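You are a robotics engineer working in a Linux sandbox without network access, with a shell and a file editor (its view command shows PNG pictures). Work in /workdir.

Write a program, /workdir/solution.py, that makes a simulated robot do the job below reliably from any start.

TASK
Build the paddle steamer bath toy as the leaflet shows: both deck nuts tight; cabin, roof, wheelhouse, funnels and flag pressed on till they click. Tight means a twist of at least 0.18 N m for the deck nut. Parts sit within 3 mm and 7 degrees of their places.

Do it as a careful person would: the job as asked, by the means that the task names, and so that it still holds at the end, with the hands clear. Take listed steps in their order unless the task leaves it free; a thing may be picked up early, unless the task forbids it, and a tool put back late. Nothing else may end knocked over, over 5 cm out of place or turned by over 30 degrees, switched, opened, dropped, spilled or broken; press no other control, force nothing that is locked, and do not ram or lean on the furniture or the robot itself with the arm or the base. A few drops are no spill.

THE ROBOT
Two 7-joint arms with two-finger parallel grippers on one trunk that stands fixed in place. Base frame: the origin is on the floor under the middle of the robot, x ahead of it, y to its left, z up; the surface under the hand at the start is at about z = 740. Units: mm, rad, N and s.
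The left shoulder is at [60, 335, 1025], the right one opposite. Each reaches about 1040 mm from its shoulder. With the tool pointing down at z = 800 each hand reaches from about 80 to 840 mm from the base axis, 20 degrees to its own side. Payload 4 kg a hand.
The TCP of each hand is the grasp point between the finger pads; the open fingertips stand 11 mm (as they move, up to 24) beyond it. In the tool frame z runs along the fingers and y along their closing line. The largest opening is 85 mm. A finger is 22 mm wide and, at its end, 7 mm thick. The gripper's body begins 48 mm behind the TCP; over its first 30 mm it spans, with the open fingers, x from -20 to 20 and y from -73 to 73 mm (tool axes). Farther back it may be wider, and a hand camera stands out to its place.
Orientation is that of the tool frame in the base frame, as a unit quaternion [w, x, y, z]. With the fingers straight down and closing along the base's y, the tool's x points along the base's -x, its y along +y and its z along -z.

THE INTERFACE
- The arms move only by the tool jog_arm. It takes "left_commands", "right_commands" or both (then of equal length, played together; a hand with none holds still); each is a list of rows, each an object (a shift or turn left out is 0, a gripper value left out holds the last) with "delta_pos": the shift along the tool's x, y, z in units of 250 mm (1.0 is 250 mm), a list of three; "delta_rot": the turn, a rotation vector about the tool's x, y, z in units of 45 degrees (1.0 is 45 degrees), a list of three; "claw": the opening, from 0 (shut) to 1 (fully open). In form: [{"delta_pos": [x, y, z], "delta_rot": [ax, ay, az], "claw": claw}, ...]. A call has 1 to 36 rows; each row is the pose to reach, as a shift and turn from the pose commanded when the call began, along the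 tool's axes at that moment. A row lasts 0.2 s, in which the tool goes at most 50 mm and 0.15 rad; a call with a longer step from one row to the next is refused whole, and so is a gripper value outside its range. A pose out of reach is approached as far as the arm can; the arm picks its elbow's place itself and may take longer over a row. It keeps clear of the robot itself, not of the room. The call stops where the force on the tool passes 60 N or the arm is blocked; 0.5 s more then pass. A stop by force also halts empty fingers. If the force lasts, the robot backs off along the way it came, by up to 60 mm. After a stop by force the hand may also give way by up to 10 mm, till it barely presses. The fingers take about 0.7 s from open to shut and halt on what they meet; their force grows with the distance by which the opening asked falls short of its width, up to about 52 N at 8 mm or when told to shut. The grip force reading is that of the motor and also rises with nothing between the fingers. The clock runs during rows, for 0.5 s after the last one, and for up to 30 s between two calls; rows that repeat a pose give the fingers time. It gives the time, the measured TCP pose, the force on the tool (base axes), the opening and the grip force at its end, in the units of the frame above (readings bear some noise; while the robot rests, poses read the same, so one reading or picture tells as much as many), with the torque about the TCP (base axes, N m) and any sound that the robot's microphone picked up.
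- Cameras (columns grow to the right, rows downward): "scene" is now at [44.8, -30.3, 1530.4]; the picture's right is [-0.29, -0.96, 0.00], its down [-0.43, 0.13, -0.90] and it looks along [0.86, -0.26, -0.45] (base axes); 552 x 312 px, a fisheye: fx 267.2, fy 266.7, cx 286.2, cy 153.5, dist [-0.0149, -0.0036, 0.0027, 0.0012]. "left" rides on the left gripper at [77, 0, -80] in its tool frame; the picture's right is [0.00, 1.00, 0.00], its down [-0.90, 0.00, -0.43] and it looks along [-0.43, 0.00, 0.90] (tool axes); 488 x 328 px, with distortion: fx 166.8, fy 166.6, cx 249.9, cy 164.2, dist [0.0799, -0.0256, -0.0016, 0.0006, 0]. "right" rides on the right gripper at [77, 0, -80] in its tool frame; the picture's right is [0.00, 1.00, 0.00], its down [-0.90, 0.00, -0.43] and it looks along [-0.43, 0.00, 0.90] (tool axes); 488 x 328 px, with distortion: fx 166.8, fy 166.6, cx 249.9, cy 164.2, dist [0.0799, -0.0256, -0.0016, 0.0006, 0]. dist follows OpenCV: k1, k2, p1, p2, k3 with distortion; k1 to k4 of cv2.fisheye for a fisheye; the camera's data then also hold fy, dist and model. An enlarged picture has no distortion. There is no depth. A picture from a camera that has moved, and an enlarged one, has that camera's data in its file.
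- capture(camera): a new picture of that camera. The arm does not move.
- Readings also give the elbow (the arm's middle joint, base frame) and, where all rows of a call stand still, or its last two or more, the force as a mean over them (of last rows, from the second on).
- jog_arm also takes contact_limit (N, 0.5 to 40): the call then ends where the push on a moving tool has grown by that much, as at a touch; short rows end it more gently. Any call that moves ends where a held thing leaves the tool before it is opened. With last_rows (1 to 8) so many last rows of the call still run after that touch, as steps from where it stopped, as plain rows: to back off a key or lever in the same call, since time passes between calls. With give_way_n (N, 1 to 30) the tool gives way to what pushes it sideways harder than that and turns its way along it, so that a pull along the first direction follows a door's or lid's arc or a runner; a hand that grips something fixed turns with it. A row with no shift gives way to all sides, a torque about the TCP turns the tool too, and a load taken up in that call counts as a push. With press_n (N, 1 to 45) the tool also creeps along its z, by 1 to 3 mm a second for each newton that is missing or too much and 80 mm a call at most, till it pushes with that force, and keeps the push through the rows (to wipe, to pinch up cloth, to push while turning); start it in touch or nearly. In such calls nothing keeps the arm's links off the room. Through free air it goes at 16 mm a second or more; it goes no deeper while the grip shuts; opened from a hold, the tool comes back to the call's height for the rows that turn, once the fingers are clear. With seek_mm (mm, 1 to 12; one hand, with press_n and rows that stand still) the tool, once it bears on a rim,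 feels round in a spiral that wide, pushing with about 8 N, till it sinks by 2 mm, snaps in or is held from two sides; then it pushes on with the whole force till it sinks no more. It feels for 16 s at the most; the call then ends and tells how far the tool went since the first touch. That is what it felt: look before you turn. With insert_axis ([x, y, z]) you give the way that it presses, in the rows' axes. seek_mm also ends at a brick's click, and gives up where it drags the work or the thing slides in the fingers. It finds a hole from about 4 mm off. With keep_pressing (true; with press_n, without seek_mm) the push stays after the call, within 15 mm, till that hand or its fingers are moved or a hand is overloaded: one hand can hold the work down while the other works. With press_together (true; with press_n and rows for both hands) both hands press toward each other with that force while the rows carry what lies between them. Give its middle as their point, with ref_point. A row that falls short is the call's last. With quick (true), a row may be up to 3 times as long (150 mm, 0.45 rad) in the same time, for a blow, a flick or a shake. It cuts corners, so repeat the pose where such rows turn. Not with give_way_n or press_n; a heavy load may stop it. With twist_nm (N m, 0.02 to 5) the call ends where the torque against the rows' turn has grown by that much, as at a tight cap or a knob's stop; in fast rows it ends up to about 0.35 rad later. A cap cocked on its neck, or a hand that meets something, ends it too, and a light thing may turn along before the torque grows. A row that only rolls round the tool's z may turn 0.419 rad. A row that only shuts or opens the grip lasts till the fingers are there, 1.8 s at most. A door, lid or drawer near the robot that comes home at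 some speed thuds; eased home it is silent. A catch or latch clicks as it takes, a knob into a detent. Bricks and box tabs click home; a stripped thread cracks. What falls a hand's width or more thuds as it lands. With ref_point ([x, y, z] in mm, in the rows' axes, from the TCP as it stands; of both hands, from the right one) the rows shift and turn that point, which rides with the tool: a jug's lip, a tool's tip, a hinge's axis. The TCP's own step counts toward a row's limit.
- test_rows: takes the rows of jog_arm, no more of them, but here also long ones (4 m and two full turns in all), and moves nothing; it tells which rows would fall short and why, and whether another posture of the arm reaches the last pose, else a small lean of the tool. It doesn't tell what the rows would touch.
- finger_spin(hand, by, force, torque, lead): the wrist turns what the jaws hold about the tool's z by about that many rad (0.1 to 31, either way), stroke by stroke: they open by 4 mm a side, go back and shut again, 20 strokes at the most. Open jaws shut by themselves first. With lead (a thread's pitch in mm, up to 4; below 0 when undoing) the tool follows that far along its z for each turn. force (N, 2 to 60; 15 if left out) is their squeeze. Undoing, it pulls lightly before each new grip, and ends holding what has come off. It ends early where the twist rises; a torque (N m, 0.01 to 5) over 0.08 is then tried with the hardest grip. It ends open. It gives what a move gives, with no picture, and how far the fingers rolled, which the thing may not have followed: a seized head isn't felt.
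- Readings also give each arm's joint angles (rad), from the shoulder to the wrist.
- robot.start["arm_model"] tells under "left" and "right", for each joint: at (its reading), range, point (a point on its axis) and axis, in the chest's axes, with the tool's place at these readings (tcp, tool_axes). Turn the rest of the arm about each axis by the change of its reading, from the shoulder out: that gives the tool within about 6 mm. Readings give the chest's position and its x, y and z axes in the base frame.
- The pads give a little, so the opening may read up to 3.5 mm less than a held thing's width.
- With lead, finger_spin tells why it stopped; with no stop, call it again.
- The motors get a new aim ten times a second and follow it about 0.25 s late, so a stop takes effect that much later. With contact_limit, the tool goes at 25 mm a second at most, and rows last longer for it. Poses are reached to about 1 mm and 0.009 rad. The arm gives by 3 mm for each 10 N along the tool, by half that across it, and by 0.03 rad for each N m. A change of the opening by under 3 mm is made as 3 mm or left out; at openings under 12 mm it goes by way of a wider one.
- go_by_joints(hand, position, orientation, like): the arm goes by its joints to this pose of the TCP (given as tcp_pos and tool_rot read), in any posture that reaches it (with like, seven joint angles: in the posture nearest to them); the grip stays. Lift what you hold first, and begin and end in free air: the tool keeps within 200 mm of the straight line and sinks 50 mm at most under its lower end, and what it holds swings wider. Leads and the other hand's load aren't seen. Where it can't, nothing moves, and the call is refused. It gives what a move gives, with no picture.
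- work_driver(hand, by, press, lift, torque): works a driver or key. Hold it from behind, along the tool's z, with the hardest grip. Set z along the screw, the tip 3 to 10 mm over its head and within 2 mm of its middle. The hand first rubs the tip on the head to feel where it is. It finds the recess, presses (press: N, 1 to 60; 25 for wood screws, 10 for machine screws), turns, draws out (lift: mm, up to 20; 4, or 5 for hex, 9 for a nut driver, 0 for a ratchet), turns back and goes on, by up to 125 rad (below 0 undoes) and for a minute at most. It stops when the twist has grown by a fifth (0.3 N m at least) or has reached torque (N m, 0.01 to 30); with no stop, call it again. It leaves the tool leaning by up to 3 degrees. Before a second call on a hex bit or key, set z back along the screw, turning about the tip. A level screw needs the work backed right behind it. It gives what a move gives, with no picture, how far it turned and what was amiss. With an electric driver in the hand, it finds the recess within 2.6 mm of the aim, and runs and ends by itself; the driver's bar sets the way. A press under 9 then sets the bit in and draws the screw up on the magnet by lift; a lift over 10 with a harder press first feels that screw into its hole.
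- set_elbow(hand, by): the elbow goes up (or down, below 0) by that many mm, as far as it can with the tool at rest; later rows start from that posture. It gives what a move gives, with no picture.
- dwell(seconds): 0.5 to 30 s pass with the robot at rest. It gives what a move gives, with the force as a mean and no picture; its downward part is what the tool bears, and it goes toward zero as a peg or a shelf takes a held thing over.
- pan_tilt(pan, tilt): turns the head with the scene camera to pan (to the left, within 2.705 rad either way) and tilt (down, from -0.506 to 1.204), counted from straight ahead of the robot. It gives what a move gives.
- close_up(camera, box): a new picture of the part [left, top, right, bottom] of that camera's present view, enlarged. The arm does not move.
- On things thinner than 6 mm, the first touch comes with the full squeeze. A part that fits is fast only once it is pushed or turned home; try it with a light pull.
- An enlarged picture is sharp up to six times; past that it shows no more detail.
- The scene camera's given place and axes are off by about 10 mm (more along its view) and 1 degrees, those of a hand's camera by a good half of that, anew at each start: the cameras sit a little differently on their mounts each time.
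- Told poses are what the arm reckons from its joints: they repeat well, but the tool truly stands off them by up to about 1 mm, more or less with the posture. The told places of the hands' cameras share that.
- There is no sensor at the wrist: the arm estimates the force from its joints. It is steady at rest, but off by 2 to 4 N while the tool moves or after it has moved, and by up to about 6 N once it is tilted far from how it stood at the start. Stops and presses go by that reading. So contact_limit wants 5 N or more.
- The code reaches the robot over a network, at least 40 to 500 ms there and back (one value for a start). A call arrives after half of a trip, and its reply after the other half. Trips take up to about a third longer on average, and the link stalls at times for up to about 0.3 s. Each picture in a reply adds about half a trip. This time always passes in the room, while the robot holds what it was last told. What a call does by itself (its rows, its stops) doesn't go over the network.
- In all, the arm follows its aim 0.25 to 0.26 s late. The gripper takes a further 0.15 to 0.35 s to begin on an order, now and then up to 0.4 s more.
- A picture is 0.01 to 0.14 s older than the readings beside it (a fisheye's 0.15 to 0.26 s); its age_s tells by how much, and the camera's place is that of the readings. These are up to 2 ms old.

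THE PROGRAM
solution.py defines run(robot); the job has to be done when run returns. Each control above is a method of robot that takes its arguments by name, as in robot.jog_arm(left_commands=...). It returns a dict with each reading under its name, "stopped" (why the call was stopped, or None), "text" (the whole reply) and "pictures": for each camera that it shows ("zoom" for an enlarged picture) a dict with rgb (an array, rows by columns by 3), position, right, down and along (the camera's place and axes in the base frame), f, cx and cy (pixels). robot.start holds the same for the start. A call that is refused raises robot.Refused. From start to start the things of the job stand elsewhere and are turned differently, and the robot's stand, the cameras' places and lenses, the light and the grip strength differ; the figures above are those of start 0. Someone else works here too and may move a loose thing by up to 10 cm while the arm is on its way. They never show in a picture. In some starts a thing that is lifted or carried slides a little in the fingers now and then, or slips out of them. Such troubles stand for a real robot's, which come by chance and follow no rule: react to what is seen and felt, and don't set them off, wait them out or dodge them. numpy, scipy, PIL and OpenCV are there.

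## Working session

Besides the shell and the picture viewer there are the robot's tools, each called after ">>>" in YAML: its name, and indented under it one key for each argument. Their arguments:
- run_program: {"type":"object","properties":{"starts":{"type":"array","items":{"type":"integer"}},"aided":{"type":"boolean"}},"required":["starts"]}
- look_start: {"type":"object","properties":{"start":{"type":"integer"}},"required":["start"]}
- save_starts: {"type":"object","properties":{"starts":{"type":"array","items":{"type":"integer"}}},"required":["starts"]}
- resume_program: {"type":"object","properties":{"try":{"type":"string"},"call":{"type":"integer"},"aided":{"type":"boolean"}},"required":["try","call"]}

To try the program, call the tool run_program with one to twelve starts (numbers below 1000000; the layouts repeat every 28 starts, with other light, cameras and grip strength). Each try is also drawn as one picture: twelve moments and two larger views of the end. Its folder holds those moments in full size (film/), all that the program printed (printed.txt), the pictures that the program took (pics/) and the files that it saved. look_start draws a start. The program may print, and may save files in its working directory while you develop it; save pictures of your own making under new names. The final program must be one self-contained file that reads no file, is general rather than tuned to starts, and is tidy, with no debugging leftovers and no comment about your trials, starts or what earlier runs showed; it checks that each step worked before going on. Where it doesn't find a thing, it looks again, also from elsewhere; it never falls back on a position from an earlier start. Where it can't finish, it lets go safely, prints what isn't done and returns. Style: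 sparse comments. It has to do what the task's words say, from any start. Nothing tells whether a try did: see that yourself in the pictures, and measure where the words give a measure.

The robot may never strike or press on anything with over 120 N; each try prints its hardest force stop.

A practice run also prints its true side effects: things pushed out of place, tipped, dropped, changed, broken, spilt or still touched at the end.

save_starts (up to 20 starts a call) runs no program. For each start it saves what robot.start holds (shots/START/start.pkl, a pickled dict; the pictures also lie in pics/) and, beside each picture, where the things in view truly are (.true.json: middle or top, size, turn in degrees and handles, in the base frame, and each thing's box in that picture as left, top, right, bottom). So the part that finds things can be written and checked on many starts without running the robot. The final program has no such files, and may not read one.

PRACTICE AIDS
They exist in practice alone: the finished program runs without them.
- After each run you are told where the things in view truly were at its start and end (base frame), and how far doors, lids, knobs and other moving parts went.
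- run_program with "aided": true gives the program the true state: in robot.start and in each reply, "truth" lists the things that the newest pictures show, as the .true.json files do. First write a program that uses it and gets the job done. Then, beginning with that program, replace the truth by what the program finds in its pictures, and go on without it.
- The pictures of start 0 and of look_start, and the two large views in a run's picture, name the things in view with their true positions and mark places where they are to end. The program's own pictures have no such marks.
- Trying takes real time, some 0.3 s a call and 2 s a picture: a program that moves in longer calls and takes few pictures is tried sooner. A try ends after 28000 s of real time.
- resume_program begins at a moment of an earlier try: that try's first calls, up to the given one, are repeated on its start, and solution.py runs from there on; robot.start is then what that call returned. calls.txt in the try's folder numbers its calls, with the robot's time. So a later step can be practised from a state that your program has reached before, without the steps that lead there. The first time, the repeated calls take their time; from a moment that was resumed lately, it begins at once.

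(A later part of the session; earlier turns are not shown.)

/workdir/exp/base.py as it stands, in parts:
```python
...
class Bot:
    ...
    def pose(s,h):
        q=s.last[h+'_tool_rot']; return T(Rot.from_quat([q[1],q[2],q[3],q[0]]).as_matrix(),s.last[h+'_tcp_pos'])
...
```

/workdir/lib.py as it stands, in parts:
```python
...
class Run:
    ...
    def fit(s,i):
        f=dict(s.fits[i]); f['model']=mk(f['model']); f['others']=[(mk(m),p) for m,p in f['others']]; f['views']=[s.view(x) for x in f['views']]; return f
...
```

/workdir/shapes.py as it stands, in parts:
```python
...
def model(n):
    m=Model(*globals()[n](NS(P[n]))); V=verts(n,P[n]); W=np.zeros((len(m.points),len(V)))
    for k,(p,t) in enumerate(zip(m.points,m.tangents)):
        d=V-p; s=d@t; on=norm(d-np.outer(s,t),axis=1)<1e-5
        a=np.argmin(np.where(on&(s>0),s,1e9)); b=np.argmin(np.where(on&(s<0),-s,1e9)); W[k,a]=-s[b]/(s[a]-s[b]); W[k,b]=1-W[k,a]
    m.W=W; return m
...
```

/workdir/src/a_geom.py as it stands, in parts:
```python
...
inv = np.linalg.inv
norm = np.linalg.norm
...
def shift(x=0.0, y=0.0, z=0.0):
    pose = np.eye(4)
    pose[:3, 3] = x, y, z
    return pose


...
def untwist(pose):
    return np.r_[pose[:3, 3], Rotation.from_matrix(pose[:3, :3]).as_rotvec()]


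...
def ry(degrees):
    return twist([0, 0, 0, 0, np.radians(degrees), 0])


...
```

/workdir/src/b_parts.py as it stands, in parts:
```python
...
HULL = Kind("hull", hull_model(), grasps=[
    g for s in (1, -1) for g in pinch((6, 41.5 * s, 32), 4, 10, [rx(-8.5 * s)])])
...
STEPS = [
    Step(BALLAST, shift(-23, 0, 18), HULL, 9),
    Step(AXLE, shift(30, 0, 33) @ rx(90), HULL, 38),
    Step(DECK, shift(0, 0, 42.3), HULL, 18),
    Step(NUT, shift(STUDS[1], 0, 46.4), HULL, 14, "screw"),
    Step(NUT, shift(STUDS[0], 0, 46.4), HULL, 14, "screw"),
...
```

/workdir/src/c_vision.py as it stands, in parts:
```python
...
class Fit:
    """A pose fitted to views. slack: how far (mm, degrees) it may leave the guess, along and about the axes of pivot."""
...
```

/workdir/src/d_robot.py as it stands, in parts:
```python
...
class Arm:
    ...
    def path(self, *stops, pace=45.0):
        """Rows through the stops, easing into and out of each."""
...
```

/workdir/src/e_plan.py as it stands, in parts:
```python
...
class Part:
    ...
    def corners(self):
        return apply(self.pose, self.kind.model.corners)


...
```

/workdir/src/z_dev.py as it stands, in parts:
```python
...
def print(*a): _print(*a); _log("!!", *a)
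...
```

```bash
cd /workdir && cat src/f_work.py
```

```text
# ---------------------------------------------------------------- looking and carrying

FAINT_FIT, FAIR_FIT, SURE_FIT = 0.2, 0.4, 0.55
TABLE_TINT, PAPER_TINT = (1.0, 1.04, 0.96), (1.02, 1.0, 0.98)
TRIES = 8


class Worker:
    def __init__(self, robot):
        self.link = Link(robot)
        self.arms = left, right = Arm(self.link, "left"), Arm(self.link, "right")
        left.other, right.other = right, left
        self.head = Camera(self.link, "scene")
        self.glances = itertools.cycle([(0.0, 0.83), (0.1, 0.8), (-0.1, 0.86)])
        self.bench = Bench()

    def get_ready(self):
        """Calibrates the three cameras on the hull and finds everything on the table."""
        bench = self.bench = Bench()
        pan, tilt = next(self.glances)
        self.link("pan_tilt", pan=pan, tilt=tilt)
        for arm in self.arms:
            arm.swing_to(arm.parking)
        picture = self.panorama()
        self.head.balance(self.head.view(picture), grid(range(540, 860, 10), range(-560, 561, 10), [bench.top]), TABLE_TINT)
        if not self.spot(self.head.view(picture), bench.leaflet, FAINT_FIT):
            raise Setback("the leaflet is not in sight")
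        paper = apply(bench.leaflet.pose @ ry(30), grid([0], range(-180, 181, 12), range(20, 101, 10)))
        self.head.balance(self.head.view(picture), paper, PAPER_TINT)
        if not self.spot(self.head.view(picture), bench.boat, FAINT_FIT):
            raise Setback("the hull is not in sight")
        seen = bench.boat.pose
        for arm in self.arms[::-1]:
            self.calibrate(arm)
        picture = self.panorama()
        self.calibrate_head(self.head.view(picture), seen)
        self.find_table(self.head.view(picture))
        self.take_stock(self.head.view(picture))
        self.find([part for part in bench.loose if part.pose is None])

    def panorama(self):
        for arm in self.arms:
            self.park(arm)
        lens = self.head.lens
        return stitch([self.head.picture(np.array([lens["cx"] + aside, lens["cy"]]), np.array([60, 60])) for aside in (0, -108, 108)], 1150)

    @staticmethod
    def vantage(arm, point, spin=0):
        facing = shift(*point) @ rz(heading(point - arm.shoulder))
        return arm.within_reach(facing @ shift(-95 + abs(spin) / 2, 0, 130) @ ry(-18) @ rz(spin * arm.side) @ rx(180))

    def calibrate(self, arm):
        """Finds how the hand's camera sits on its mount by viewing the hull from three sides."""
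        bench, boat = self.bench, self.bench.boat
        sights = []
        for spin in (80, 0, -80):
            self.travel(arm, self.vantage(arm, boat.centre, spin))
            if not sights:
                table = grid(boat.centre[0] + np.arange(-150, 150, 8), boat.centre[1] + np.arange(-150, 150, 8), [bench.top])
                arm.camera.balance(arm.look(table), table[HULL.model.distance(apply(inv(boat.pose), table)) > 50], TABLE_TINT)
            view = arm.look(boat.corners, 20 if sights else 45)
            if not self.spot(view, boat, FAINT_FIT, boat.centre, 150):
                raise Setback("the hull is not where it was")
            ray = unit(boat.centre - view.pose[:3, 3])
            fit = max((Fit(HULL.model, shift(*depth * ray) @ pose, [view], (10, 10, 25, 2, 2, 2), 14, pivot=view.pose)
                       for pose in (boat.pose, HULL.settled(boat.pose, bench.top)) for depth in (0, -14, 14)), key=lambda f: f.score)
            sights.append((view.told, inv(view.pose) @ fit.pose))
        corners = box(-140, 140, -45, 45, 0, 60)

        def misfit(v):
            hull = apply(shift(*v[6:9]) @ rz(v[9]), corners)
            errors = [apply(told @ twist(v) @ seen, corners) - hull for told, seen in sights]
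            return np.r_[np.ravel(errors) / 2, v[:6] / [8, 8, 15, 0.02, 0.02, 0.02], v[8] - bench.top]

        v = least_squares(misfit, np.r_[np.zeros(6), boat.pose[:3, 3], heading(boat.pose[:3, 0])], x_scale="jac").x
        note("mount", arm.name, twist(v), shift(*v[6:9]) @ rz(v[9]), "rms", 2 * np.std(misfit(v)[:-7]), arm.camera.gains)  # DEV
        if np.std(misfit(v)[:-7]) > 0.6:
            raise Setback("the views of the hull don't agree")
        arm.camera.mount, boat.pose = twist(v), shift(*v[6:9]) @ rz(v[9])

    def calibrate_head(self, view, seen):
        """Corrects the head's camera so that it sees the hull where the hands do."""
        bench, boat = self.bench, self.bench.boat
        fit = search(view, HULL, bench.area, lambda _: bench.top, bench.things(boat), [seen])
        if not fit or not alike(fit.pose, seen, 6, 2):
            raise Setback("the hull has moved")
        turn = np.cross(*unit(view.local(np.array([boat.centre, apply(seen, HULL.model.centre)]))))
        guess = view.pose @ twist(np.r_[0, 0, 0, turn]) @ inv(view.pose) @ boat.pose
        fit = Fit(HULL.model, guess, [view], (10, 10, 25, 1, 1, 1.5), 10, pivot=view.pose)
        self.head.mount = inv(view.told) @ boat.pose @ inv(fit.pose) @ view.pose
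        note("head", self.head.mount, self.head.gains, fit.score)  # DEV

    def find_table(self, view):
        """Finds the wooden edging at the front and the sides."""
        bench = self.bench
        for side, across, along in ((0, range(620, 420, -2), range(-400, 401, 40)),
                                    (2, range(-400, -780, -2), range(540, 1200, 20)), (3, range(400, 780, 2), range(540, 1200, 20))):
            strip = grid(across, along, [bench.top])[:, [1, 0, 2] if side else [0, 1, 2]]
            wood = np.median(sample(view.colour("cream"), view.project(strip).reshape(len(across), -1, 2)), 1) > 0.7
            if wood.any():
                bench.area[side] = across[np.argmax(wood)]

    def take_stock(self, view):
        bench = self.bench
        for part in [bench.leaflet, *bench.trays]:
            self.spot(view, part, FAINT_FIT)
        for part in bench.loose:
            if part.kind is MAST and bench.trays[0].pose is not None:
                part.pose = bench.trays[0].pose @ shift(*MAST_HOLDER, TRAY_FLOOR)
            if not self.spot(view, part, SURE_FIT):
                part.pose = None

    def spot(self, view, part, least, place=None, radius=None):
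        """Looks for a part in a view, all over the table or within radius of a place."""
        bench = self.bench
        region = np.repeat(place[:2], 2) + [-radius, radius] * 2 if radius else bench.area
        fit = search(view, part.kind, region, bench.floor if part in bench.loose else lambda _: bench.top, bench.things(part),
                     [] if part.pose is None else [part.pose])
        note("spot", part.kind.name, *([fit.score, fit.share, fit.pose] if fit else []))  # DEV
        if not fit or fit.score * ramp(fit.share, 0, 0.5) < least:
            return False
        if part is bench.boat and part.pose is not None:
            bench.move_boat(fit.pose)
        part.pose = fit.pose if part.pose is None else part.kind.nearest(fit.pose, part.pose)
        return True

    def search_around(self, arm, part, place, radius):
        """An enlarged view of the part if it lies within radius of the place. Otherwise it counts as lost."""
        if self.spot(arm.look(place[None], radius + part.kind.model.radius), part, FAIR_FIT, place, radius):
            view = arm.look(part.corners, 30)
            if self.spot(view, part, FAIR_FIT, part.centre, 30):
                return view
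        part.pose = None
        return None

    def find(self, parts):
        """Looks for lost parts with the hands' cameras, where the head's suggests and then all over the table."""
        if not parts:
            return
        bench, view = self.bench, self.head.view(self.panorama())
        fits = [(part, search(view, part.kind, bench.area, bench.floor, bench.things(part))) for part in parts]
        stations = [([part], apply(fit.pose, part.kind.model.centre), 50) for part, fit in fits if fit]
        stations += [(parts, np.array([bench.area[0] + x, bench.area[2:].mean() + y, bench.top + 20]), 150)
                     for y in (-440, -220, 0, 220, 440) for x in (110, 340)]
        for wanted, place, radius in stations:
            arm = min(self.arms, key=lambda a: norm(place - a.shoulder))
            for part in wanted:
                if part.pose is None:
                    self.travel(arm, self.clear_above(arm, self.vantage(arm, place)))
                    self.search_around(arm, part, place, radius)

    def inspect(self, arm, part):
        """Measures a part and what lies around it from close by."""
        bench = self.bench
        view = arm.look(part.corners, 45)
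        for other in [*bench.trays, *bench.loose]:
            if other is not part and other.pose is not None and view.shows(apply(other.pose, other.kind.model.points)).mean() > 0.08:
                fit = Fit(other.kind.model, other.pose, [view], (3, 3, 0.3, 0.1, 0.1, 2), 5, bench.things(other))
                if fit.score > 0.5 and (fit.share > 0.4 or other in bench.trays):
                    other.pose = fit.pose
        if not self.spot(view, part, FAIR_FIT, part.centre, 40):
            view = self.search_around(arm, part, part.centre, 130)
            if not view:
                raise Setback(f"the {part.kind.name} is not where it was")
        self.refine(part, [view])
        return view

    def refine(self, part, views):
        """Fits a part both as lying flat and as leaning on something, and keeps what fits clearly better."""
        model, others = part.kind.model, self.bench.things(part)
        flat = Fit(model, part.kind.settled(part.pose, self.bench.floor(part.centre)), views, (4, 4, 0.8, 0.2, 0.2, 5), 3, others)
        leaning = Fit(model, part.pose, views, (4, 4, 2, 8, 8, 5), 3, others)
        part.pose = (leaning if leaning.score > flat.score + 0.1 else flat).pose
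        note("refine", part.kind.name, flat.score, flat.pose, leaning.score, leaning.pose)  # DEV

    def sight_boat(self, arm):
        bench, boat = self.bench, self.bench.boat
        if arm.part:
            arm.part.pose = arm.tool @ arm.hold
        for least in (SURE_FIT, 0.33):
            view = arm.look(boat.corners)
            fit = Fit(boat.kind.model, boat.kind.settled(boat.pose, bench.top), [view], (4, 4, 0.5, 0.2, 0.2, 2), 5, bench.things(boat))
            fit = fit.improved([shift(*offset) for offset in ring(7, 0, sides=6)] + [rz(4), rz(-4)], 0.6)
            note("sight", fit.score, fit.share, fit.change, fit.pose)  # DEV
            if fit.score > least:
                bench.move_boat(fit.pose)
                return view
            self.spot(arm.look(boat.corners, 110), boat, FAINT_FIT, boat.centre, 140)
        raise Setback("the boat is not where it was")

    def in_the_clear(self, arm, tools):
        cloud = self.bench.cloud(arm.part)
        cloud = cloud[cloud[:, 2] > self.bench.top + 28]
        if arm.part:
            bodies = [(arm.shape, np.eye(4)), (arm.part.kind.model, arm.hold)]
        else:
            bodies = [(gripper(opening), np.eye(4)) for opening in (WIDE_OPEN, 40, 10)]
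        return all(apply(tool @ at, model.corners)[:, 2].min() > self.bench.top + 45 and model.clearance(tool @ at, cloud, 15) >= 15
                   for tool in tools for model, at in bodies)

    def clear_above(self, arm, tool):
        tools = (arm.within_reach(shift(z=z) @ tool) for z in range(0, 200, 20))
        return next((tool for tool in tools if self.in_the_clear(arm, [tool])), arm.drawn_back(tool))

    def route(self, arm, goal):
        """Stops that lead over everything on the table."""
        for height in min(arm.tool[2, 3], goal[2, 3]) + np.arange(0, 260, 20):
            stops = [arm.within_reach(shift(z=max(0, height - end[2, 3])) @ end) for end in (arm.tool, goal)]
            if self.in_the_clear(arm, arm.path(*stops, pace=25)):
                break
        return [*stops, goal]

    def widest(self, tool, opening):
        """How far the fingers are free to open there, from that opening on."""
        cloud = self.bench.cloud()
        for wider in range(10, WIDE_OPEN + 1, 15):
            if wider > opening and gripper(wider).clearance(tool, cloud, 10) < 10:
                break
            opening = max(opening, wider)
        return opening

    def travel(self, arm, goal, least_opening=0):
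        if goal is not arm.parking and not arm.other.steadying:
            self.park(arm.other)
        opening = arm.opening if arm.part else self.widest(goal, least_opening)
        if alike(goal, arm.tool, 15, 12) and opening > arm.opening - 3:
            return arm.glide(goal)
        stops = self.route(arm, goal)
        if not arm.can_follow(arm.path(arm.tool, *stops)):
            arm.glide(*self.route(arm, arm.drawn_back(arm.tool)))
            arm.swing_to(arm.drawn_back(goal))
            stops = self.route(arm, goal)
        if abs(opening - arm.opening) > 3 and not arm.part:
            arm.glide(*stops[:-1])
            arm.grip(opening)
            stops = [goal]
        arm.glide(*stops, pace=22 if arm.part else 45)
        if not alike(goal, arm.tool, 8, 4):
            arm.glide(goal)
        if not alike(goal, arm.tool, 8, 4):
            raise Setback(f"the {arm.name} arm fell short")

    def park(self, arm):
        if not alike(arm.tool, arm.parking, 30, 30):
            self.travel(arm, arm.parking)

    def close_in(self, part, plan, measure):
        """Brings the fingers to a part, measuring and planning afresh until the plan holds."""
        view = goal = None
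        for _ in range(7):
            move = plan()
            if not move:
                raise Setback(f"there is no clear way to the {part.kind.name}")
            if view and not alike(part.pose @ move.grasp.tool, goal, np.inf, 30):
                part.failed_grasps.append(goal)
            arm, goal = move.arm, part.pose @ move.grasp.tool
            note("plan", part.kind.name, arm.name, move.final, move.cost, move.grasp.width, move.opening, move.release, arm._chart(goal), arm._chart(move.target @ move.grasp.tool))  # DEV
            if view and alike(shift(z=HOVER) @ goal, arm.tool, 15, 12):
                break
            part.failed_grasps.append(goal)
            self.travel(arm, shift(z=HOVER) @ goal, move.opening)
            part.failed_grasps.pop()
            view = measure(arm)
        else:
            raise Setback(f"no plan for the {part.kind.name} holds")
        arm.grip(move.opening if move.grasp.width else 0)
        arm.glide(arm.tool @ inv(view.tool) @ shift(z=35) @ goal)
        on_floor = apply(goal, gripper(move.grasp.width).corners)[:, 2].min() < self.bench.floor(part.centre) + 2.8
        if arm.feel([0, 0, -35 - 5 * on_floor], 7) < 31.5:
            part.failed_grasps.append(goal)
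            raise Setback(f"the fingers met something above the {part.kind.name}")
        return move, view

    def take(self, part, move, tool):
        arm = move.arm
        arm.grip(0)
        note("off", inv(tool) @ part.pose @ move.grasp.tool)  # DEV
        if abs(arm.opening - move.grasp.width) > 4 or arm.opening < 2:
            part.failed_grasps.append(tool)
            raise Setback(f"the fingers missed the {part.kind.name}")
        slip = untwist(inv(tool) @ part.pose @ move.grasp.tool)
        arm.part, arm.hold = part, twist(slip * [1, 0, 1, 0, 1, 0]) @ inv(move.grasp.tool)
        arm.way_back = move._replace(target=part.pose, release=move.opening)

    def pick(self, part, choose):
        """Lifts a part off the table with the move that choose gets from a planner."""
        if part.pose is None:
            self.find([part])
        if part.pose is None:
            raise Setback(f"the {part.kind.name} is nowhere to be seen")
        measure = self.sight_boat if part is self.bench.boat else lambda arm: self.inspect(arm, part)
        move, view = self.close_in(part, lambda: choose(Planner(self.bench, self.arms, part)), measure)
        close = move.arm.look(part.corners)
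        self.refine(part, [view, close])
        self.take(part, move, close.tool)
        move.arm.rise(HOVER)
        return move

    def weigh_up(self, arm, below=0):
        """Measures how the part sits in the fingers. The view also shows that many mm below it."""
        part, model = arm.part, arm.part.kind.model
        if arm.opening < 2:
            raise Setback(f"the {part.kind.name} has slipped out")
        part.pose = arm.tool @ arm.hold
        view = arm.look(np.vstack([part.corners, part.corners - [0, 0, below]]))
        slack = (1, 1, 0.5, 0.3, 0.5, 0.3) if arm.way_back.grasp.final else (2, 2, 2, 4, 2, 4)
        fit = Fit(model, view.tool @ arm.hold, [view], slack, 3, self.bench.things(part), view.tool @ shift(z=15))
        fit = fit.improved([nudge for s in (1, -1) for nudge in (shift(4 * s), shift(z=4 * s), ry(8 * s))], 0.7)
        note("hold", fit.score, fit.share, inv(view.tool @ shift(z=15)) @ fit.pose @ inv(arm.hold) @ shift(z=15))  # DEV
        arm.hold, part.pose = inv(view.tool) @ fit.pose, fit.pose
        return view

    def let_go(self, arm, opening):
        arm.ease_off()
        if arm.part:
            arm.part.pose = arm.tool @ arm.hold
        arm.grip(opening)
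        arm.part, arm.hold, arm.steadying = None, None, False
        arm.rise(HOVER)
        arm.grip(self.widest(arm.tool, opening))

    def put_down(self, move):
        arm = move.arm
        self.travel(arm, shift(z=HOVER) @ move.target @ move.grasp.tool)
        self.weigh_up(arm)
        arm.glide(shift(z=25) @ move.target @ inv(arm.hold), pace=20)
        if arm.feel([0, 0, -28], 6) < 18:
            arm.press(10, seek_mm=3)
        self.let_go(arm, move.release)

    def recover(self):
        """Frees both hands. A part in the air goes back to where it was taken."""
        for arm in sorted(self.arms, key=lambda a: a.steadying):
            part = arm.part
            if part and part.seat is None and arm.grip(0) > 2:
                self.put_down(arm.way_back)
            elif part and part.seat is None:
                arm.part = None
                part.pose = HULL.settled(arm.tool @ arm.hold, self.bench.top) if part.kind is HULL else None
            if arm.opening < WIDE_OPEN - 3 or arm.read("wrist_force")[2] > 7:
                self.let_go(arm, min(arm.opening + 6, WIDE_OPEN))

    def persist(self, action):
        for tries_left in range(TRIES)[::-1]:
            try:
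                self.recover()
                return action()
            except Setback as setback:
                if not tries_left:
                    raise
                print(f"Trying again: {setback}")
```

```bash
cd /workdir && cat src/g_build.py src/z_dev.py build.py
```

```text
# ---------------------------------------------------------------- building

NUT_TWIST, NUT_PITCH = 0.27, 1.25


class Builder(Worker):
    def berth_hull(self):
        """Moves the hull to where both arms can work on it, clearing that place first."""
        bench = self.bench
        berths = bench.berths(*self.arms)
        for part in bench.in_the_way(berths[0][0]):
            move = self.pick(part, lambda planner: planner.off(berths[0][0]))
            self.put_down(move)
            self.inspect(move.arm, part)
        berths = [berth for berth in berths if not bench.in_the_way(berth[0])]
        move = self.pick(bench.boat, lambda planner: planner.towards(berths))
        self.put_down(move)
        self.sight_boat(move.arm)
        if not alike(bench.boat.pose, move.target, 10, 5):
            raise Setback("the hull is off its berth")

    def find_seat(self, arm, part, step, view):
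        """Measures the boat, then the part that takes the new one, and returns the new one's place."""
        bench = self.bench
        boat = apply(bench.boat.pose, bench.boat.kind.model.points)
        views = [view, arm.look(boat[norm((boat - (bench.boat.pose @ step.place)[:3, 3])[:, :2], axis=1) < 75])]
        fit = Fit(bench.boat.kind.model, bench.boat.pose, views, (0.5, 0.5, 0.15, 0.05, 0.05, 0.2), 2, bench.things(bench.boat))
        note("boat", fit.score, fit.share, fit.change)  # DEV
        bench.move_boat(fit.pose)
        others = bench.things(bench.boat) + [(kind.model, fit.pose @ place) for kind, place in bench.built if kind is not step.host]
        host = fit.pose @ bench.place_of(step.host)
        tilt, reach = (1.5, 3) if step.host is MAST else (0.05, 1.5)
        fit = Fit(step.host.model, host, views, (0.3, 0.3, 0.1, tilt, tilt, 0.3), reach, others, host)
        note("host", fit.score, fit.share, fit.change)  # DEV
        return part.kind.matched(fit.pose @ inv(bench.place_of(step.host)) @ step.place, part.pose)

    def line_up(self, arm, step, aim):
        """Brings the held part just over its place, aim mm aside. Returns the place and the height above it."""
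        part = arm.part
        for enough in (0.28, 0.28, 0.28, 0.35, 0.45, 0.6, 0.9, 1.5):
            seat = self.find_seat(arm, part, step, self.weigh_up(arm, 12))
            askew = heading((inv(seat) @ part.pose)[:3, 0])
            goal = shift(*aim[:2], step.entry + 3) @ seat @ rz(askew if step.askew and abs(askew) > 7 else 0)
            error = apply(goal, part.kind.model.corners) - part.corners
            miss = norm(error[:, :2], axis=1).mean()
            note("error", error.mean(0), miss)  # DEV
            if miss < enough and abs(error[:, 2].mean()) < 2:
                return seat, step.entry + 3 - error[:, 2].mean()
            tool = goal @ inv(part.pose) @ arm.tool
            if not alike(tool, arm.tool, 200, 25):
                break
            arm.glide(shift(z=max(12, arm.tool[2, 3] - tool[2, 3])) @ tool, tool, pace=8)
        raise Setback(f"the {part.kind.name} doesn't line up")

    def insert(self, move, step):
        """Lowers the held part into its place, feeling for it if it lands on an edge, and lets go."""
        arm, part = move.arm, move.arm.part
        spare = step.entry - 3 if step.fastening else 2
        for aim in [np.zeros(3), *ring(0.8, 0, sides=3)]:
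            seat, height = self.line_up(arm, step, aim)
            bottom = arm.tool[2, 3] - height + (8 if move.target[2, 3] > seat[2, 3] + 4 else 0)
            self.link.clicked = False
            arm.feel([0, 0, bottom - 2 - arm.tool[2, 3]], 8)
            note("LEFT", step.kind.name, arm.tool[2, 3] - bottom)  # DEV
            if arm.tool[2, 3] > bottom + spare:
                arm.feel([0, 0, bottom - 8 - arm.tool[2, 3]], 12)
            if arm.tool[2, 3] > bottom + spare:
                arm.look(part.corners, 15)  # DEV
                arm.press(12, seek_mm=3)
                note("SOUGHT", step.kind.name, arm.tool[2, 3] - bottom)  # DEV
            if arm.tool[2, 3] < bottom + spare:
                if step.fastening == "click" and lean(arm.tool) > 145 and alike(arm.tool @ arm.hold, seat, 15, 3.5):
                    arm.press(20)
                    note("PRESSED", step.kind.name, arm.tool[2, 3] - bottom)  # DEV
                part.seat, part.fast = seat, step.fastening == "click" and self.link.clicked
                return self.let_go(arm, move.release)
            arm.rise(step.entry)
            self.sight_boat(arm)
        raise Setback(f"the {part.kind.name} doesn't go in")

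    def bring(self, part, step):
        bench = self.bench
        seat = bench.boat.pose @ step.place
        targets = [(seat, 0)] + [(seat @ askew, 2 + turn_between(askew, np.eye(4)) / 180) for askew in step.askew]
        for _ in range(4):
            move = self.pick(part, lambda planner: planner.towards(targets))
            if move.final:
                break
            self.put_down(move)
            self.inspect(move.arm, part)
        else:
            raise Setback(f"no grasp brings the {part.kind.name} to its place")
        arm = move.arm
        # From straight above, the deck would hide the hull.
        aside = shift(*bench.boat.pose[:3, :2] @ [-90, -105] * (part.kind is DECK))
        self.travel(arm, aside @ shift(z=min(step.entry + 30, 58)) @ move.target @ inv(arm.hold))
        self.sight_boat(arm)
        arm.glide(shift(*(bench.boat.pose @ step.place - aside @ seat)[:2, 3]) @ arm.tool, pace=20)
        self.insert(move, step)
        return arm

    def gauge(self, arm, part, step):
        """Measures a part that sits on the boat, and its place."""
        self.sight_boat(arm)
        view = arm.look(part.corners, 15)
        part.seat = self.find_seat(arm, part, step, view)
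        guess = shift(*(part.seat - part.pose)[:2, 3]) @ part.pose
        fit = Fit(part.kind.model, guess, [view], (0.5, 0.5, 3, 1, 1, 8), 4, self.bench.things(part), shift(*guess[:3, 3]))
        fit = fit.improved([shift(z=z) for z in (-8, -4, 4)] + [rz(a) for a in (-30, -15, 15, 30) if step.askew], 0.7)
        note("RESULT", step.kind.name, fit.score, fit.share, inv(part.seat) @ part.kind.matched(fit.pose, part.seat))  # DEV
        if fit.score < 0.25 and not part.fast:
            part.pose = part.seat = None
            raise Setback(f"the {part.kind.name} is not on the boat")
        part.pose = part.kind.matched(fit.pose, part.seat)
        return view

    def right(self, part, step):
        """Takes a part on the boat from above, and turns and lowers it into its place."""
        move, view = self.close_in(part, lambda: Planner(self.bench, self.arms, part, 45).straight_to(part.seat),
                                   lambda arm: self.gauge(arm, part, step))
        arm, height = move.arm, (part.pose - part.seat)[2, 3]
        self.take(part, move, arm.look(part.corners).tool)
        if not step.askew or height > step.entry - 2:
            part.seat = None
            arm.rise(step.entry + 10)
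            self.insert(move, step)
            return arm
        pivot = part.pose[:3, 3]
        turn = arm.spin_to(about(pivot, rz(heading(part.seat[:3, 0]) - heading(part.pose[:3, 0]))) @ arm.tool)
        self.link.clicked = False
        arm.jog([about(pivot, rz(a)) @ arm.tool for a in np.r_[np.linspace(0, turn, 3 + int(abs(turn) / 5)), turn]])
        arm.feel([0, 0, -height - 3], 8)
        part.fast |= self.link.clicked
        self.let_go(arm, move.release)
        return arm

    def touch(self, arms, point, keep_off=()):
        """Sets the shut fingertips of one of the arms on a point, given in the boat's frame."""
        bench, spot = self.bench, Part(SPOT)

        def plan():
            spot.pose = shift(*apply(bench.boat.pose, point)) @ shift(z=8)
            return Planner(bench, arms, spot, keep_off=keep_off).straight_to(spot.pose)

        arm = self.close_in(spot, plan, self.sight_boat)[0].arm
        arm.feel([0, 0, -14], 6)
        return arm

    def press_home(self, part, step):
        self.link.clicked = False
        arm = self.touch(self.arms, apply(inv(self.bench.boat.pose) @ part.pose, [0, 0, part.kind.model.corners[:, 2].max()]))
        for force in (20, 32, 45):
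            if not self.link.clicked:
                arm.press(force)
        if not (self.link.clicked or part.fast):
            arm.deepen(9)
        part.fast |= self.link.clicked
        self.let_go(arm, 0)
        return arm

    def screw_down(self, part, step):
        """One hand holds the far end of the boat down while the other turns the nut."""
        bench = self.bench
        far_end = [MAST_X, 0, 62] if step.place[0, 3] > 0 else [STUDS[1], 0, 62]
        helper = self.arms[0 if apply(bench.boat.pose, far_end)[1] > part.centre[1] else 1]
        sweep = lathe([(radius, z) for radius in (60, 100, 140) for z in range(80, 400, 15)]) + part.centre
        self.touch([helper], far_end, [sweep]).press(15, keep_pressing=True)
        helper.steadying, arm = True, helper.other
        self.close_in(part, lambda: Planner(bench, [arm], part, 4).straight_to(part.pose), lambda _: self.centre_nut(arm, part, step))
        for _ in range(6):
            reply = self.link("finger_spin", hand=arm.name, by=22, force=20, torque=NUT_TWIST, lead=NUT_PITCH)
            if "stopped" in reply["text"]:
                break
        part.fast = "rose to the torque" in reply["text"]
        if part.fast:
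            part.pose = part.seat
        self.let_go(arm, arm.opening)
        self.let_go(helper, 0)
        return arm

    def centre_nut(self, arm, part, step):
        view = self.gauge(arm, part, step)
        part.pose = shift(*part.seat[:2, 3], part.pose[2, 3])
        return view

    def next_action(self, part, step, leeway):
        """What the part still needs, if anything."""
        if part.seat is None:
            return self.bring
        offset = inv(part.seat) @ part.pose
        aligned = abs(heading(offset[:3, 0])) < 3 + leeway
        straight = aligned and norm(offset[:2, 3]) < 2 + leeway and lean(offset) < 5.5 + leeway
        if step.fastening == "click" and part.fast:
            return self.right if step.askew and not aligned else None
        if offset[2, 3] < 2 + leeway and (part.fast if step.fastening else straight):
            return None
        if offset[2, 3] > step.entry - 1 or not step.fastening or step.askew and not aligned:
            return self.right
        return self.screw_down if step.fastening == "screw" else self.press_home

    def install(self, step):
        part = min((p for p in self.bench.loose if p.kind is step.kind), key=lambda p: (p.seat is None, p.pose is None))
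        for leeway in np.linspace(0, 2.4, 7):
            action = self.next_action(part, step, leeway)
            if not action:
                return self.bench.attach(part, step.place)
            note("ACTION", action.__name__, part.kind.name, self.link.state["time"])  # DEV
            self.gauge(action(part, step), part, step)
        raise Setback(f"the {part.kind.name} doesn't settle in its place")

    def stand_back(self):
        for arm in sorted(self.arms, key=lambda a: -a.tool[2, 3]):
            self.park(arm)


def run(robot):
    builder = Builder(robot)
    jobs = [("setting up", builder.get_ready), ("hull", builder.berth_hull)]
    jobs += [(step.kind.name, functools.partial(builder.install, step)) for step in STEPS]
    jobs = resumed(builder, jobs)  # DEV
    try:
        while jobs:
            checkpoint(builder, len(jobs))  # DEV
            builder.persist(jobs[0][1])
            jobs.pop(0)
        print("The steamer is built.")
    except Setback as setback:
        print(f"Stopped: {setback}. Not done: {', '.join(name for name, _ in jobs)}.")
    try:
        builder.persist(builder.stand_back)
    except Setback as setback:
        print(f"The hands are not clear: {setback}.")


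import pickle as _pickle, re as _re, traceback as _tb, time as _time, sys as _sys
TRIES = 4
_LOG = dict(fits=[], n=0, t=0.0, states=[])
_out = open("log.txt", "w"); _print = print
def _log(*a, **k): _print(*a, file=_out, flush=True)
def print(*a): _print(*a); _log("!!", *a)
def _fmt(x):
    if isinstance(x, np.ndarray) and x.shape == (4, 4):
        e = Rotation.from_matrix(x[:3, :3]).as_rotvec(degrees=True) if turn_between(x, np.eye(4)) < 15 else [heading(x[:3, 0]), lean(x), heading(x[:3, 2])]
        return "<%.1f %.1f %.1f %s %.1f %.1f %.1f>" % (*x[:3, 3], "r" if turn_between(x, np.eye(4)) < 15 else "h", *e)
    if isinstance(x, (np.ndarray, list, tuple)): return "[" + " ".join(_fmt(v) for v in x) + "]"
    if isinstance(x, (float, np.floating)): return "%.2f" % x if abs(x) < 20 else "%.1f" % x
    return str(x)
def note(*a): _log("#%d" % (len(_LOG["fits"]) - 1), *map(_fmt, a))
_call = Link.__call__
def _dev_call(self, control, **a):
    r = _call(self, control, **a); _LOG["calls"] = _LOG.get("calls", 0) + 1
    if control == "close_up":
        r["pictures"]["zoom"]["index"] = _LOG["n"]; _LOG["n"] += 1; return r
    if control == "capture": return r
    h = a.get("hand") or ("left" if "left_commands" in a else "right")
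    text = " | ".join(l for l in r["text"].split("\n") if l.strip() and not _re.match(r"(time|left_|right_|chest|head pan|truth|left joints allow|right joints allow)", l))
    if control == "test_rows":
        if "fall short" in text: _log("   test", text[:400])
        return r
    text = _re.sub(r"stopped in row (\d+) \(\w+ hand\): the force on the tool changed by as much as was asked[^|]*", r"TOUCH", text)
    _log("  c%d" % _LOG["calls"], control[:3], h[0], *[f"{k[:7]}={_fmt(v)}" for k, v in a.items() if "commands" not in k and k not in ("hand", "position", "orientation", "like", "insert_axis")],
          "%.1f %.1f %.1f" % tuple(r[h + "_tcp_pos"]), "F %.0f %.0f %.0f" % tuple(r[h + "_wrist_force"]), "o", r[h + "_opening"], "%.0f" % r[h + "_gripper_force"], text[:520])
    return r
Link.__call__ = _dev_call
_view = View.__init__
def _dev_view(self, picture, mount=np.eye(4), gains=1.0):
    _view(self, picture, mount, gains); self.src = (picture.get("index"), mount, gains)
View.__init__ = _dev_view
_fit = Fit.__init__
def _dev_fit(self, model, guess, views, slack, reach=6.0, others=(), pivot=None):
    _fit(self, model, guess, views, slack, reach, others, pivot); self.guess = guess
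    if _sys._getframe(1).f_code.co_name not in ("search", "<listcomp>", "<genexpr>"): _keep(self, 2)
def _keep(self, depth=1):
    model, views, slack, reach, others, pivot = self.task; guess = self.guess
    _LOG["fits"].append(dict(by=_sys._getframe(depth).f_code.co_name, call=_LOG.get("calls"), model=model.__dict__, guess=guess, slack=slack, reach=reach, pivot=pivot, pose=self.pose, score=self.score, share=self.share,
                             others=[(m.__dict__, p) for m, p in others], views=[(*v.src, [(m.__dict__, p) for m, p in v.blockers]) for v in views]))
Fit.__init__ = _dev_fit
_improved = Fit.improved
def _dev_improved(self, *a):
    f = _improved(self, *a)
    if f is not self and _sys._getframe(1).f_code.co_name not in ("improved", "<genexpr>"): _keep(f, 2)
    return f
Fit.improved = _dev_improved
_search = search
def search(*a):
    f = _search(*a)
    if f: _keep(f)
    return f
_RESUME = globals().get("_RESUME")
def _cams(b): return [b.head] + [a.camera for a in b.arms]
def checkpoint(b, left):
    if left > 15: return
    be = b.bench
    st = dict(left=left, call=_LOG.get("calls"), area=be.area, fixed=[p.pose for p in [be.leaflet, be.boat, *be.trays]], loose=[(p.kind.name, p.pose) for p in be.loose],
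              cams=[(c.mount, c.gains, {k: (v.shape if k == "rgb" else v) for k, v in c.lens.items()}) for c in _cams(b)])
    _LOG["states"].append(st); _log("CHECKPOINT", 14 - left, "call", _LOG.get("calls"), "t", b.link.state.get("time"))
def resumed(b, jobs):
    st = _RESUME
    if not st: return jobs
    be = b.bench; be.area = np.array(st["area"]); _LOG["calls"] = st["call"]
    for step in STEPS[:max(0, 14 - st["left"])]: be.attach(next(p for p in be.loose if p.kind is step.kind), step.place)
    for p, pose in zip([be.leaflet, be.boat, *be.trays] + be.loose, st["fixed"] + [q for _, q in st["loose"]]): p.pose = None if pose is None else np.array(pose)
    for c, (m, g, lens) in zip(_cams(b), st["cams"]): c.mount, c.gains, c.lens = np.array(m), np.array(g), dict(lens, rgb=np.zeros(lens["rgb"]))
    return jobs[-st["left"]:]
_run = run
def run(robot):
    if _RESUME: robot.start["pictures"] = dict(left=0, right=0, scene=0)
    try: _run(robot)
    except Exception: _log(_tb.format_exc()); raise
    finally:
        _pickle.dump(_LOG, open("log.pkl", "wb")); import resource; _log("cpu", round(_time.process_time()), "MB", resource.getrusage(0).ru_maxrss // 1024)
import glob,sys,re
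dev=len(sys.argv)<2 or sys.argv[1]!='final'
s=''.join(open(f).read() for f in sorted(glob.glob('/workdir/src/[a-y]_*.py')))
if dev:
    for f in sys.argv[1:]: s+='\n'+open(f).read()
    s+=open('/workdir/src/z_dev.py').read()
else: s=re.sub(r'.*# DEV\n','',s)
open('/workdir/solution.py','w').write(s); compile(s,'solution.py','exec'); print(len(s.split('\n')),'lines')
```

```bash
cd /workdir && ls runs | tail -30; cat st.py; cat vf.py; cat lib.py; cat ed.py; cat lg.sh; cat rs.py; python3 st.py 023
```

```text
017_start35
018_start35
019_start39
019_start62
019_start63
020_start64
020_start65
020_start66
020_start67
020_start68
021_start64
022_start100
022_start101
022_start106
022_start111
022_start84
022_start85
022_start86
022_start87
022_start88
022_start89
022_start97
022_start99
023_start114
023_start115
023_start116
023_start117
023_start125
023_start127
023_start134
"""st.py RUNPREFIX: one compact line per start"""
import sys,glob,re
import numpy as np
for d in sorted(glob.glob('runs/'+sys.argv[1]+'*'),key=lambda d:int(d.split('start')[-1])):
    out=[];res='';n=0
    for l in open(d+'/log.txt'):
        w=l.split()
        if len(w)<2: continue
        if w[1]=='ACTION':
            out.append(('| '+w[-2][:4] if w[2]=='bring' else w[2][:2]))
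        if w[1]=='plan': pl=l
        if w[1]=='off' and ' False ' in pl: out.append('stage')
        if w[1]=='SOUGHT': out.append('S'+w[-1])
        if w[1]=='hold':
            v=[float(x) for x in re.findall(r'-?\d+\.\d+',l)]
            if np.linalg.norm(v[2:5])>2 or np.linalg.norm(v[5:])>3 or v[0]<.35: out.append('H%s(%.2f %.0fmm %.0fd)'%(w[0],v[0],np.linalg.norm(v[2:5]),np.linalg.norm(v[5:])))
        if 'heard' in l: out.append(l.split('heard: ')[1].split('|')[0].strip()[:12].replace('snap','*')+''.join(re.findall(r'press_n=(\d+)',l)))
        if w[0]=='test': out.append('T')
        if w[0]=='!!': out.append('['+l[3:].strip().replace('Trying again: ','').replace('the ','')[:60]+']')
        if 'Error' in l: out.append(l.strip())
    print(d.split('start')[-1],'L%d'%(int(d.split('start')[-1])%28),' '.join(out).replace('| bloc | axle | deck | nut sc | nut sc ','..'))
from lib import *
r=Run(sys.argv[1]); ims=[]
if len(sys.argv)==2: print(' '.join(f"{i}:{f['by'][:5]}@{f['call']}={f['score']:.2f}" for i,f in enumerate(r.fits) if f['by'] not in('search','<listcomp>')))
for a in sys.argv[2:]:
    if '_' in a: r=Run(a); continue
    f=r.fit(int(a.split(':')[0]))
    for k,v in enumerate(f['views']):
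        if ':' in a and str(k) not in a.split(':')[1]: continue
        im=overlay(v,[(f['model'],f['pose'])],float(os.environ.get('S',1.25)),f['others']); cv2.putText(im,f"{a} {f['by']} {f['score']:.2f}",(4,16),0,.5,(255,255,0),1); ims.append(im)
if ims: mosaic(ims,int(os.environ.get('C',3)))
import glob,pickle,json,sys,time,os
os.environ['OPENBLAS_NUM_THREADS']='1'
for _f in sorted(glob.glob('/workdir/src/[a-y]_*.py')): exec(compile(open(_f).read(),_f,'exec'))
np.set_printoptions(precision=2,suppress=True,linewidth=200)
def overlay(v,items,s=2,others=()):
    im=cv2.resize(np.clip(v.rgb,0,255).astype('u1'),None,fx=s,fy=s,interpolation=cv2.INTER_CUBIC)
    for m,pose in items:
        i,o=m.edges_seen(apply(inv(pose),v.pose[:3,3])); w=apply(pose,m.points[i]); w=w[v.shows(w,others)]
        for q in (v.project(w)+.5)*s-.5: cv2.circle(im,tuple(np.round(q*8).astype(int)),6,(255,0,255) if m.solids[0][0]!='red' else (0,255,255),-1,cv2.LINE_AA,3)
    return im
def mosaic(ims,cols,name='/workdir/pics/m.png'):
    h=max(i.shape[0] for i in ims);w=max(i.shape[1] for i in ims);M=np.zeros((h*((len(ims)+cols-1)//cols),w*cols,3),'u1')
    for k,i in enumerate(ims): M[k//cols*h:k//cols*h+i.shape[0],k%cols*w:k%cols*w+i.shape[1]]=i
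    cv2.imwrite(name,M[...,::-1])
def truth(layout):
    seen={}
    for c in ['scene','left','right']:
        for t in json.load(open(f'/workdir/shots/{layout%28}/pics/000_{c}.true.json'))['things']:
            if 'centre' in t: seen[(t['name'],tuple(t['centre']))]=t
    return list(seen.values())
def zooms(run):
    out=[]
    for f in sorted(glob.glob(run+'/pics/*_zoom.json')):
        out.append(f)
    return out
def load(f):
    p=json.load(open(f)); p['rgb']=cv2.imread(f[:-5]+'.png')[...,::-1].copy(); return p
def note(*a): pass
def pano(run):
    if os.path.exists(run+'/survey.pkl'):
        T=pickle.load(open(run+'/survey.pkl','rb'))['tiles']; return stitch([T[1],T[0],T[2]],1150)
    return stitch([load(f) for f in zooms(run)[:3]],1150)
def mk(d):
    m=Model.__new__(Model); m.__dict__=dict(d); m.__dict__.setdefault('cores',m.points); m.__dict__.setdefault('fillets',0*m.points[:,:1]); return m
class Run:
    def __init__(s,run):
        s.run=glob.glob('/workdir/runs/*'+run)[-1] if not os.path.exists(run) else run; s.fits=pickle.load(open(s.run+'/log.pkl','rb'))['fits']; s.z=zooms(s.run)
    def view(s,src):
        v=View(pano(s.run) if src[0] is None else stitch([load(s.z[i]) for i in src[0]],1150) if isinstance(src[0],list) else load(s.z[src[0]]),src[1],src[2]); v.blockers=[(mk(m),p) for m,p in src[3]]; v.tool=v.told@inv(HAND_CAMERA); return v
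    def fit(s,i):
        f=dict(s.fits[i]); f['model']=mk(f['model']); f['others']=[(mk(m),p) for m,p in f['others']]; f['views']=[s.view(x) for x in f['views']]; return f
class R0: start=dict(pictures=dict(left=0,right=0,scene=0),left_tcp_pos=[250,520,1000],right_tcp_pos=[250,-520,1000],left_tool_rot=[0,0,1,0],right_tool_rot=[0,0,1,0],left_opening=85,right_opening=85)
def true_pose(kind,t):
    R=rz(t['yaw'])@(rx(90) if t['tilt']>45 or kind is AXLE else np.eye(4))
    return shift(*t['centre'])@R@shift(*-kind.model.centre)
def true_bench(k):
    w=Builder(R0); b=w.bench; tr=truth(k); last=lambda n:n.split()[-1]
    for t in tr:
        if 'tray' in t['name']: b.trays['grey' in t['name']].pose=shift(*t['centre'][:2],740)@rz(wrap(2*(t['yaw']+90))/2)
        if 'leaflet' in t['name']: b.leaflet.pose=shift(*t['centre'][:2],740)@rz(t['yaw']+90)@shift(-95)
        if 'hull' in t['name']: b.boat.pose=true_pose(HULL,t)
    if b.trays[0].pose is None: t=[t for t in tr if last(t['name'])=='mast'][0]; b.trays[0].pose=shift(*t['centre'][:2],740)@rz(t['yaw']+90)@shift(-40,88)
    if b.trays[1].pose is None: b.trays[1].pose=shift(682,b.trays[0].pose[1,3]+645,740)
    mid=b.trays[0].pose[1,3]+320; b.area=np.array([504,1080,mid-586,mid+586])
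    if b.leaflet.pose is None: b.leaflet.pose=shift(865,mid,740)
    for t in tr:
        p=next((p for p in b.loose if p.pose is None and last(p.kind.name)==last(t['name'])),None)
        if p:
            p.pose=true_pose(p.kind,t); s=p.kind.settled(p.pose,b.floor(p.centre))
            if abs(apply(s,p.kind.model.centre)[2]-t['centre'][2])<1.6 and not(p.kind is RUDDER and t['tilt']<45): p.pose=s
    return w
def sub(p,*pairs):
    import glob
    p=glob.glob('/workdir/src/'+p+'_*.py')[0] if len(p)==1 else p
    s=open(p).read()
    for a,b in zip(pairs[::2],pairs[1::2]):
        if isinstance(a,tuple):
            i=s.index(a[0]); j=s.index(a[1],i+1) if a[1] else len(s); s=s[:i]+b+s[j:]
        else:
            assert a in s,(p,a)
            s=s.replace(a,b)
    open(p,'w').write(s)
#!/bin/sh
# lg.sh run from-pattern to-pattern [exclude]
f=$(ls -d /workdir/runs/*$1 | tail -1)/log.txt
awk -v a="$2" -v b="$3" '!on&&$0~a{on=1;print;next} on{print; if($0~b) exit}' $f | grep -Ev "${4:-spot|refine| host | off }" | cut -c1-${W:-420}
"""rs.py RUN STEP: builds solution.py that resumes at a checkpoint"""
import sys,glob,pickle,base64,os
r=glob.glob('runs/*'+sys.argv[1])[-1]; st=[s for s in pickle.load(open(r+'/log.pkl','rb'))['states'] if 14-s['left']==int(sys.argv[2])][0]
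open('exp/_r.py','w').write('import pickle,base64\n_RESUME=pickle.loads(base64.b64decode(%r))\n'%base64.b64encode(pickle.dumps(st)))
os.system('python3 build.py exp/_r.py '+' '.join(sys.argv[3:])); print(r,'call',st['call'])
114 L2 | bloc | axle | deck | nut sc sc | nut sc | cabi stage pr *32 | roof H#291(0.88 2mm 0d) pr *32 | whee pr *32 | funn pr *32 | funn pr *20 | mast | bask | flag H#467(0.70 4mm 1d) H#474(0.72 4mm 0d) ri pr *20 | rudd stage H#527(0.64 2mm 8d) ri [The steamer is built.]
115 L3 
116 L4 ..| cabi stage pr *32 | roof H#269(0.86 3mm 0d) pr *32 | whee pr *32 | funn *20 | funn pr *32 | mast | bask | flag ri pr *20 | rudd stage ri [The steamer is built.]
117 L5 ..| cabi pr *45 | roof H#229(0.88 3mm 0d) pr *32 | whee pr *32 | funn pr *20 | funn pr *20 | mast | bask | flag [flag is not where it was] | flag stage H#424(0.51 3mm 27d) H#445(0.73 4mm 0d) S13.94 H#460(0.74 4mm 0d) thud [flag is not on boat] | flag pr *20 | rudd ri [The steamer is built.]
125 L13 ..| cabi stage pr *32 | roof pr *45 | whee H#298(0.61 1mm 8d) S3.62 pr *20 | funn *20 | funn S2.78 pr *20 | mast | bask | flag ri pr * | rudd stage ri [The steamer is built.]
127 L15 
134 L22 
```

```bash
cd /workdir && cat > t_hold.py <<'E'
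from lib import *
kinds={k.model.corners.round(1).tobytes():k for k in [HULL]+[s.kind for s in STEPS]}
for run in sys.argv[1:]:
  for d in sorted(glob.glob('runs/'+run+'*')):
    if not os.path.exists(d+'/log.pkl'): continue
    r=Run(d); last=None; out=[]
    for i,g in enumerate(r.fits):
        if g['by']!='weigh_up' or g['views'][0][0]==last: continue
        last=g['views'][0][0]
        if g['score']>0.7: continue
        f=r.fit(i); k=min(kinds.values(),key=lambda k:abs(k.model.radius-f['model'].radius)+norm(k.model.half-f['model'].half))
        P=f['pivot']
        b=Fit(k.model,f['guess'],f['views'],f['slack'],3,(),P)
        ns=[nudge for s in (1, -1) for nudge in (shift(4 * s), shift(z=4 * s), ry(8 * s))]
        fs=[Fit(k.model,P@n@inv(P)@b.pose,f['views'],f['slack'],3,(),P) for n in ns]
        j=int(np.argmax([x.merit for x in fs]))
        e=untwist(inv(P)@fs[j].pose@inv(b.pose)@P)*[1,1,1,57,57,57]
        out.append('%s#%d %.2f'%(k.name[:4],i,b.score)+('' if fs[j].merit<b.merit+.03 else '->%.2f %s g%s'%(fs[j].score,e.round().astype(int),(-P[2,:3]).round(1))))
    print(d,' | '.join(out))
E
time python3 t_hold.py 023 020_start66 021
```

```text
runs/023_start114 ball#62 0.67 | ball#65 0.66 | ball#68 0.65 | ball#71 0.64 | padd#87 0.69 | padd#90 0.68 | padd#93 0.66 | funn#351 0.67 | mast#411 0.62 | mast#414 0.60 | flag#460 0.48 | flag#463 0.48 | flag#466 0.51->0.70 [ 2  0 -4  0 -1  0] g[-1.  0. -0.] | flag#470 0.65 | flag#473 0.64->0.70 [ 0  0 -1  0  0  0] g[-1.  0. -0.] | flag#477 0.63 | flag#480 0.65 | rudd#526 0.47->0.64 [-1  0 -1  0  8  0] g[-1.   0.   0.2] | rudd#530 0.68 | rudd#533 0.64 | rudd#536 0.67->0.75 [ 1  0 -1  0  0  0] g[-1.  -0.   0.3]
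runs/023_start116 ball#63 0.68 | cabi#215 0.59->0.69 [0 0 0 0 0 0] g[-0.   0.1  1. ] | cabi#233 0.67 | cabi#239 0.67 | funn#362 0.51 | funn#365 0.47 | funn#368 0.49 | funn#371 0.48 | funn#374 0.47 | funn#377 0.48 | mast#399 0.64 | mast#402 0.60 | flag#438 0.66 | flag#441 0.69 | flag#444 0.67
runs/023_start117 ball#68 0.56->0.60 [0 0 0 0 0 0] g[-0.  0.  1.] | ball#72 0.56 | padd#87 0.65 | padd#90 0.65 | padd#93 0.65 | padd#96 0.64 | deck#162 0.63 | cabi#191 0.65 | funn#290 0.70 | funn#293 0.66 | flag#423 0.34->0.45 [-1  1  1 -4  9 -3] g[-0.  0.  1.] | flag#438 0.65 | flag#441 0.62 | flag#444 0.65 | flag#448 0.65 | flag#456 0.65 | flag#459 0.67 | flag#463 0.65 | flag#466 0.64 | flag#469 0.65
runs/023_start125 ball#65 0.66 | ball#68 0.64 | ball#71 0.65 | ball#77 0.63 | padd#93 0.56 | padd#96 0.59 | padd#99 0.58 | padd#102 0.59 | padd#105 0.55 | padd#108 0.60 | cabi#230 0.68 | cabi#248 0.66 | whee#294 0.48 | whee#297 0.48->0.61 [-1  0  0  0 -8  0] g[-0.3 -0.   0.9] | whee#301 0.48 | whee#304 0.52 | funn#353 0.63 | funn#356 0.68 | funn#359 0.65 | funn#362 0.64 | mast#387 0.62 | mast#390 0.60 | mast#393 0.62 | mast#396 0.62 | mast#399 0.59 | flag#431 0.42 | flag#434 0.45 | flag#437 0.42 | flag#440 0.41 | flag#443 0.41
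runs/020_start66 ball#69 0.64 | ball#72 0.62 | padd#87 0.68 | padd#90 0.65 | padd#93 0.67 | padd#96 0.65 | deck#110 0.70 | deck#113 0.69 | deck#116 0.71 | deck#119 0.68 | deck#122 0.74 | deck#125 0.68 | cabi#217 0.42->0.49 [ 1 -2 -4  0  0  0] g[-0.  -0.1  1. ] | cabi#238 0.67 | funn#325 0.68 | funn#328 0.61 | funn#331 0.67 | funn#334 0.63 | funn#337 0.68 | flag#454 0.55 | flag#457 0.52 | flag#460 0.52 | flag#463 0.49 | flag#466 0.50 | flag#469 0.48 | flag#472 0.48
runs/021_start64 flag#4 0.01->0.04 [5 1 0 0 0 0] g[0.  0.3 1. ] | flag#5 0.68 | flag#17 0.00->0.05 [5 1 0 0 0 0] g[0.  0.3 0.9] | flag#18 0.67 | flag#24 0.03 | flag#30 0.06
real	0m10.050s
user	0m9.456s
sys	0m0.237s
```

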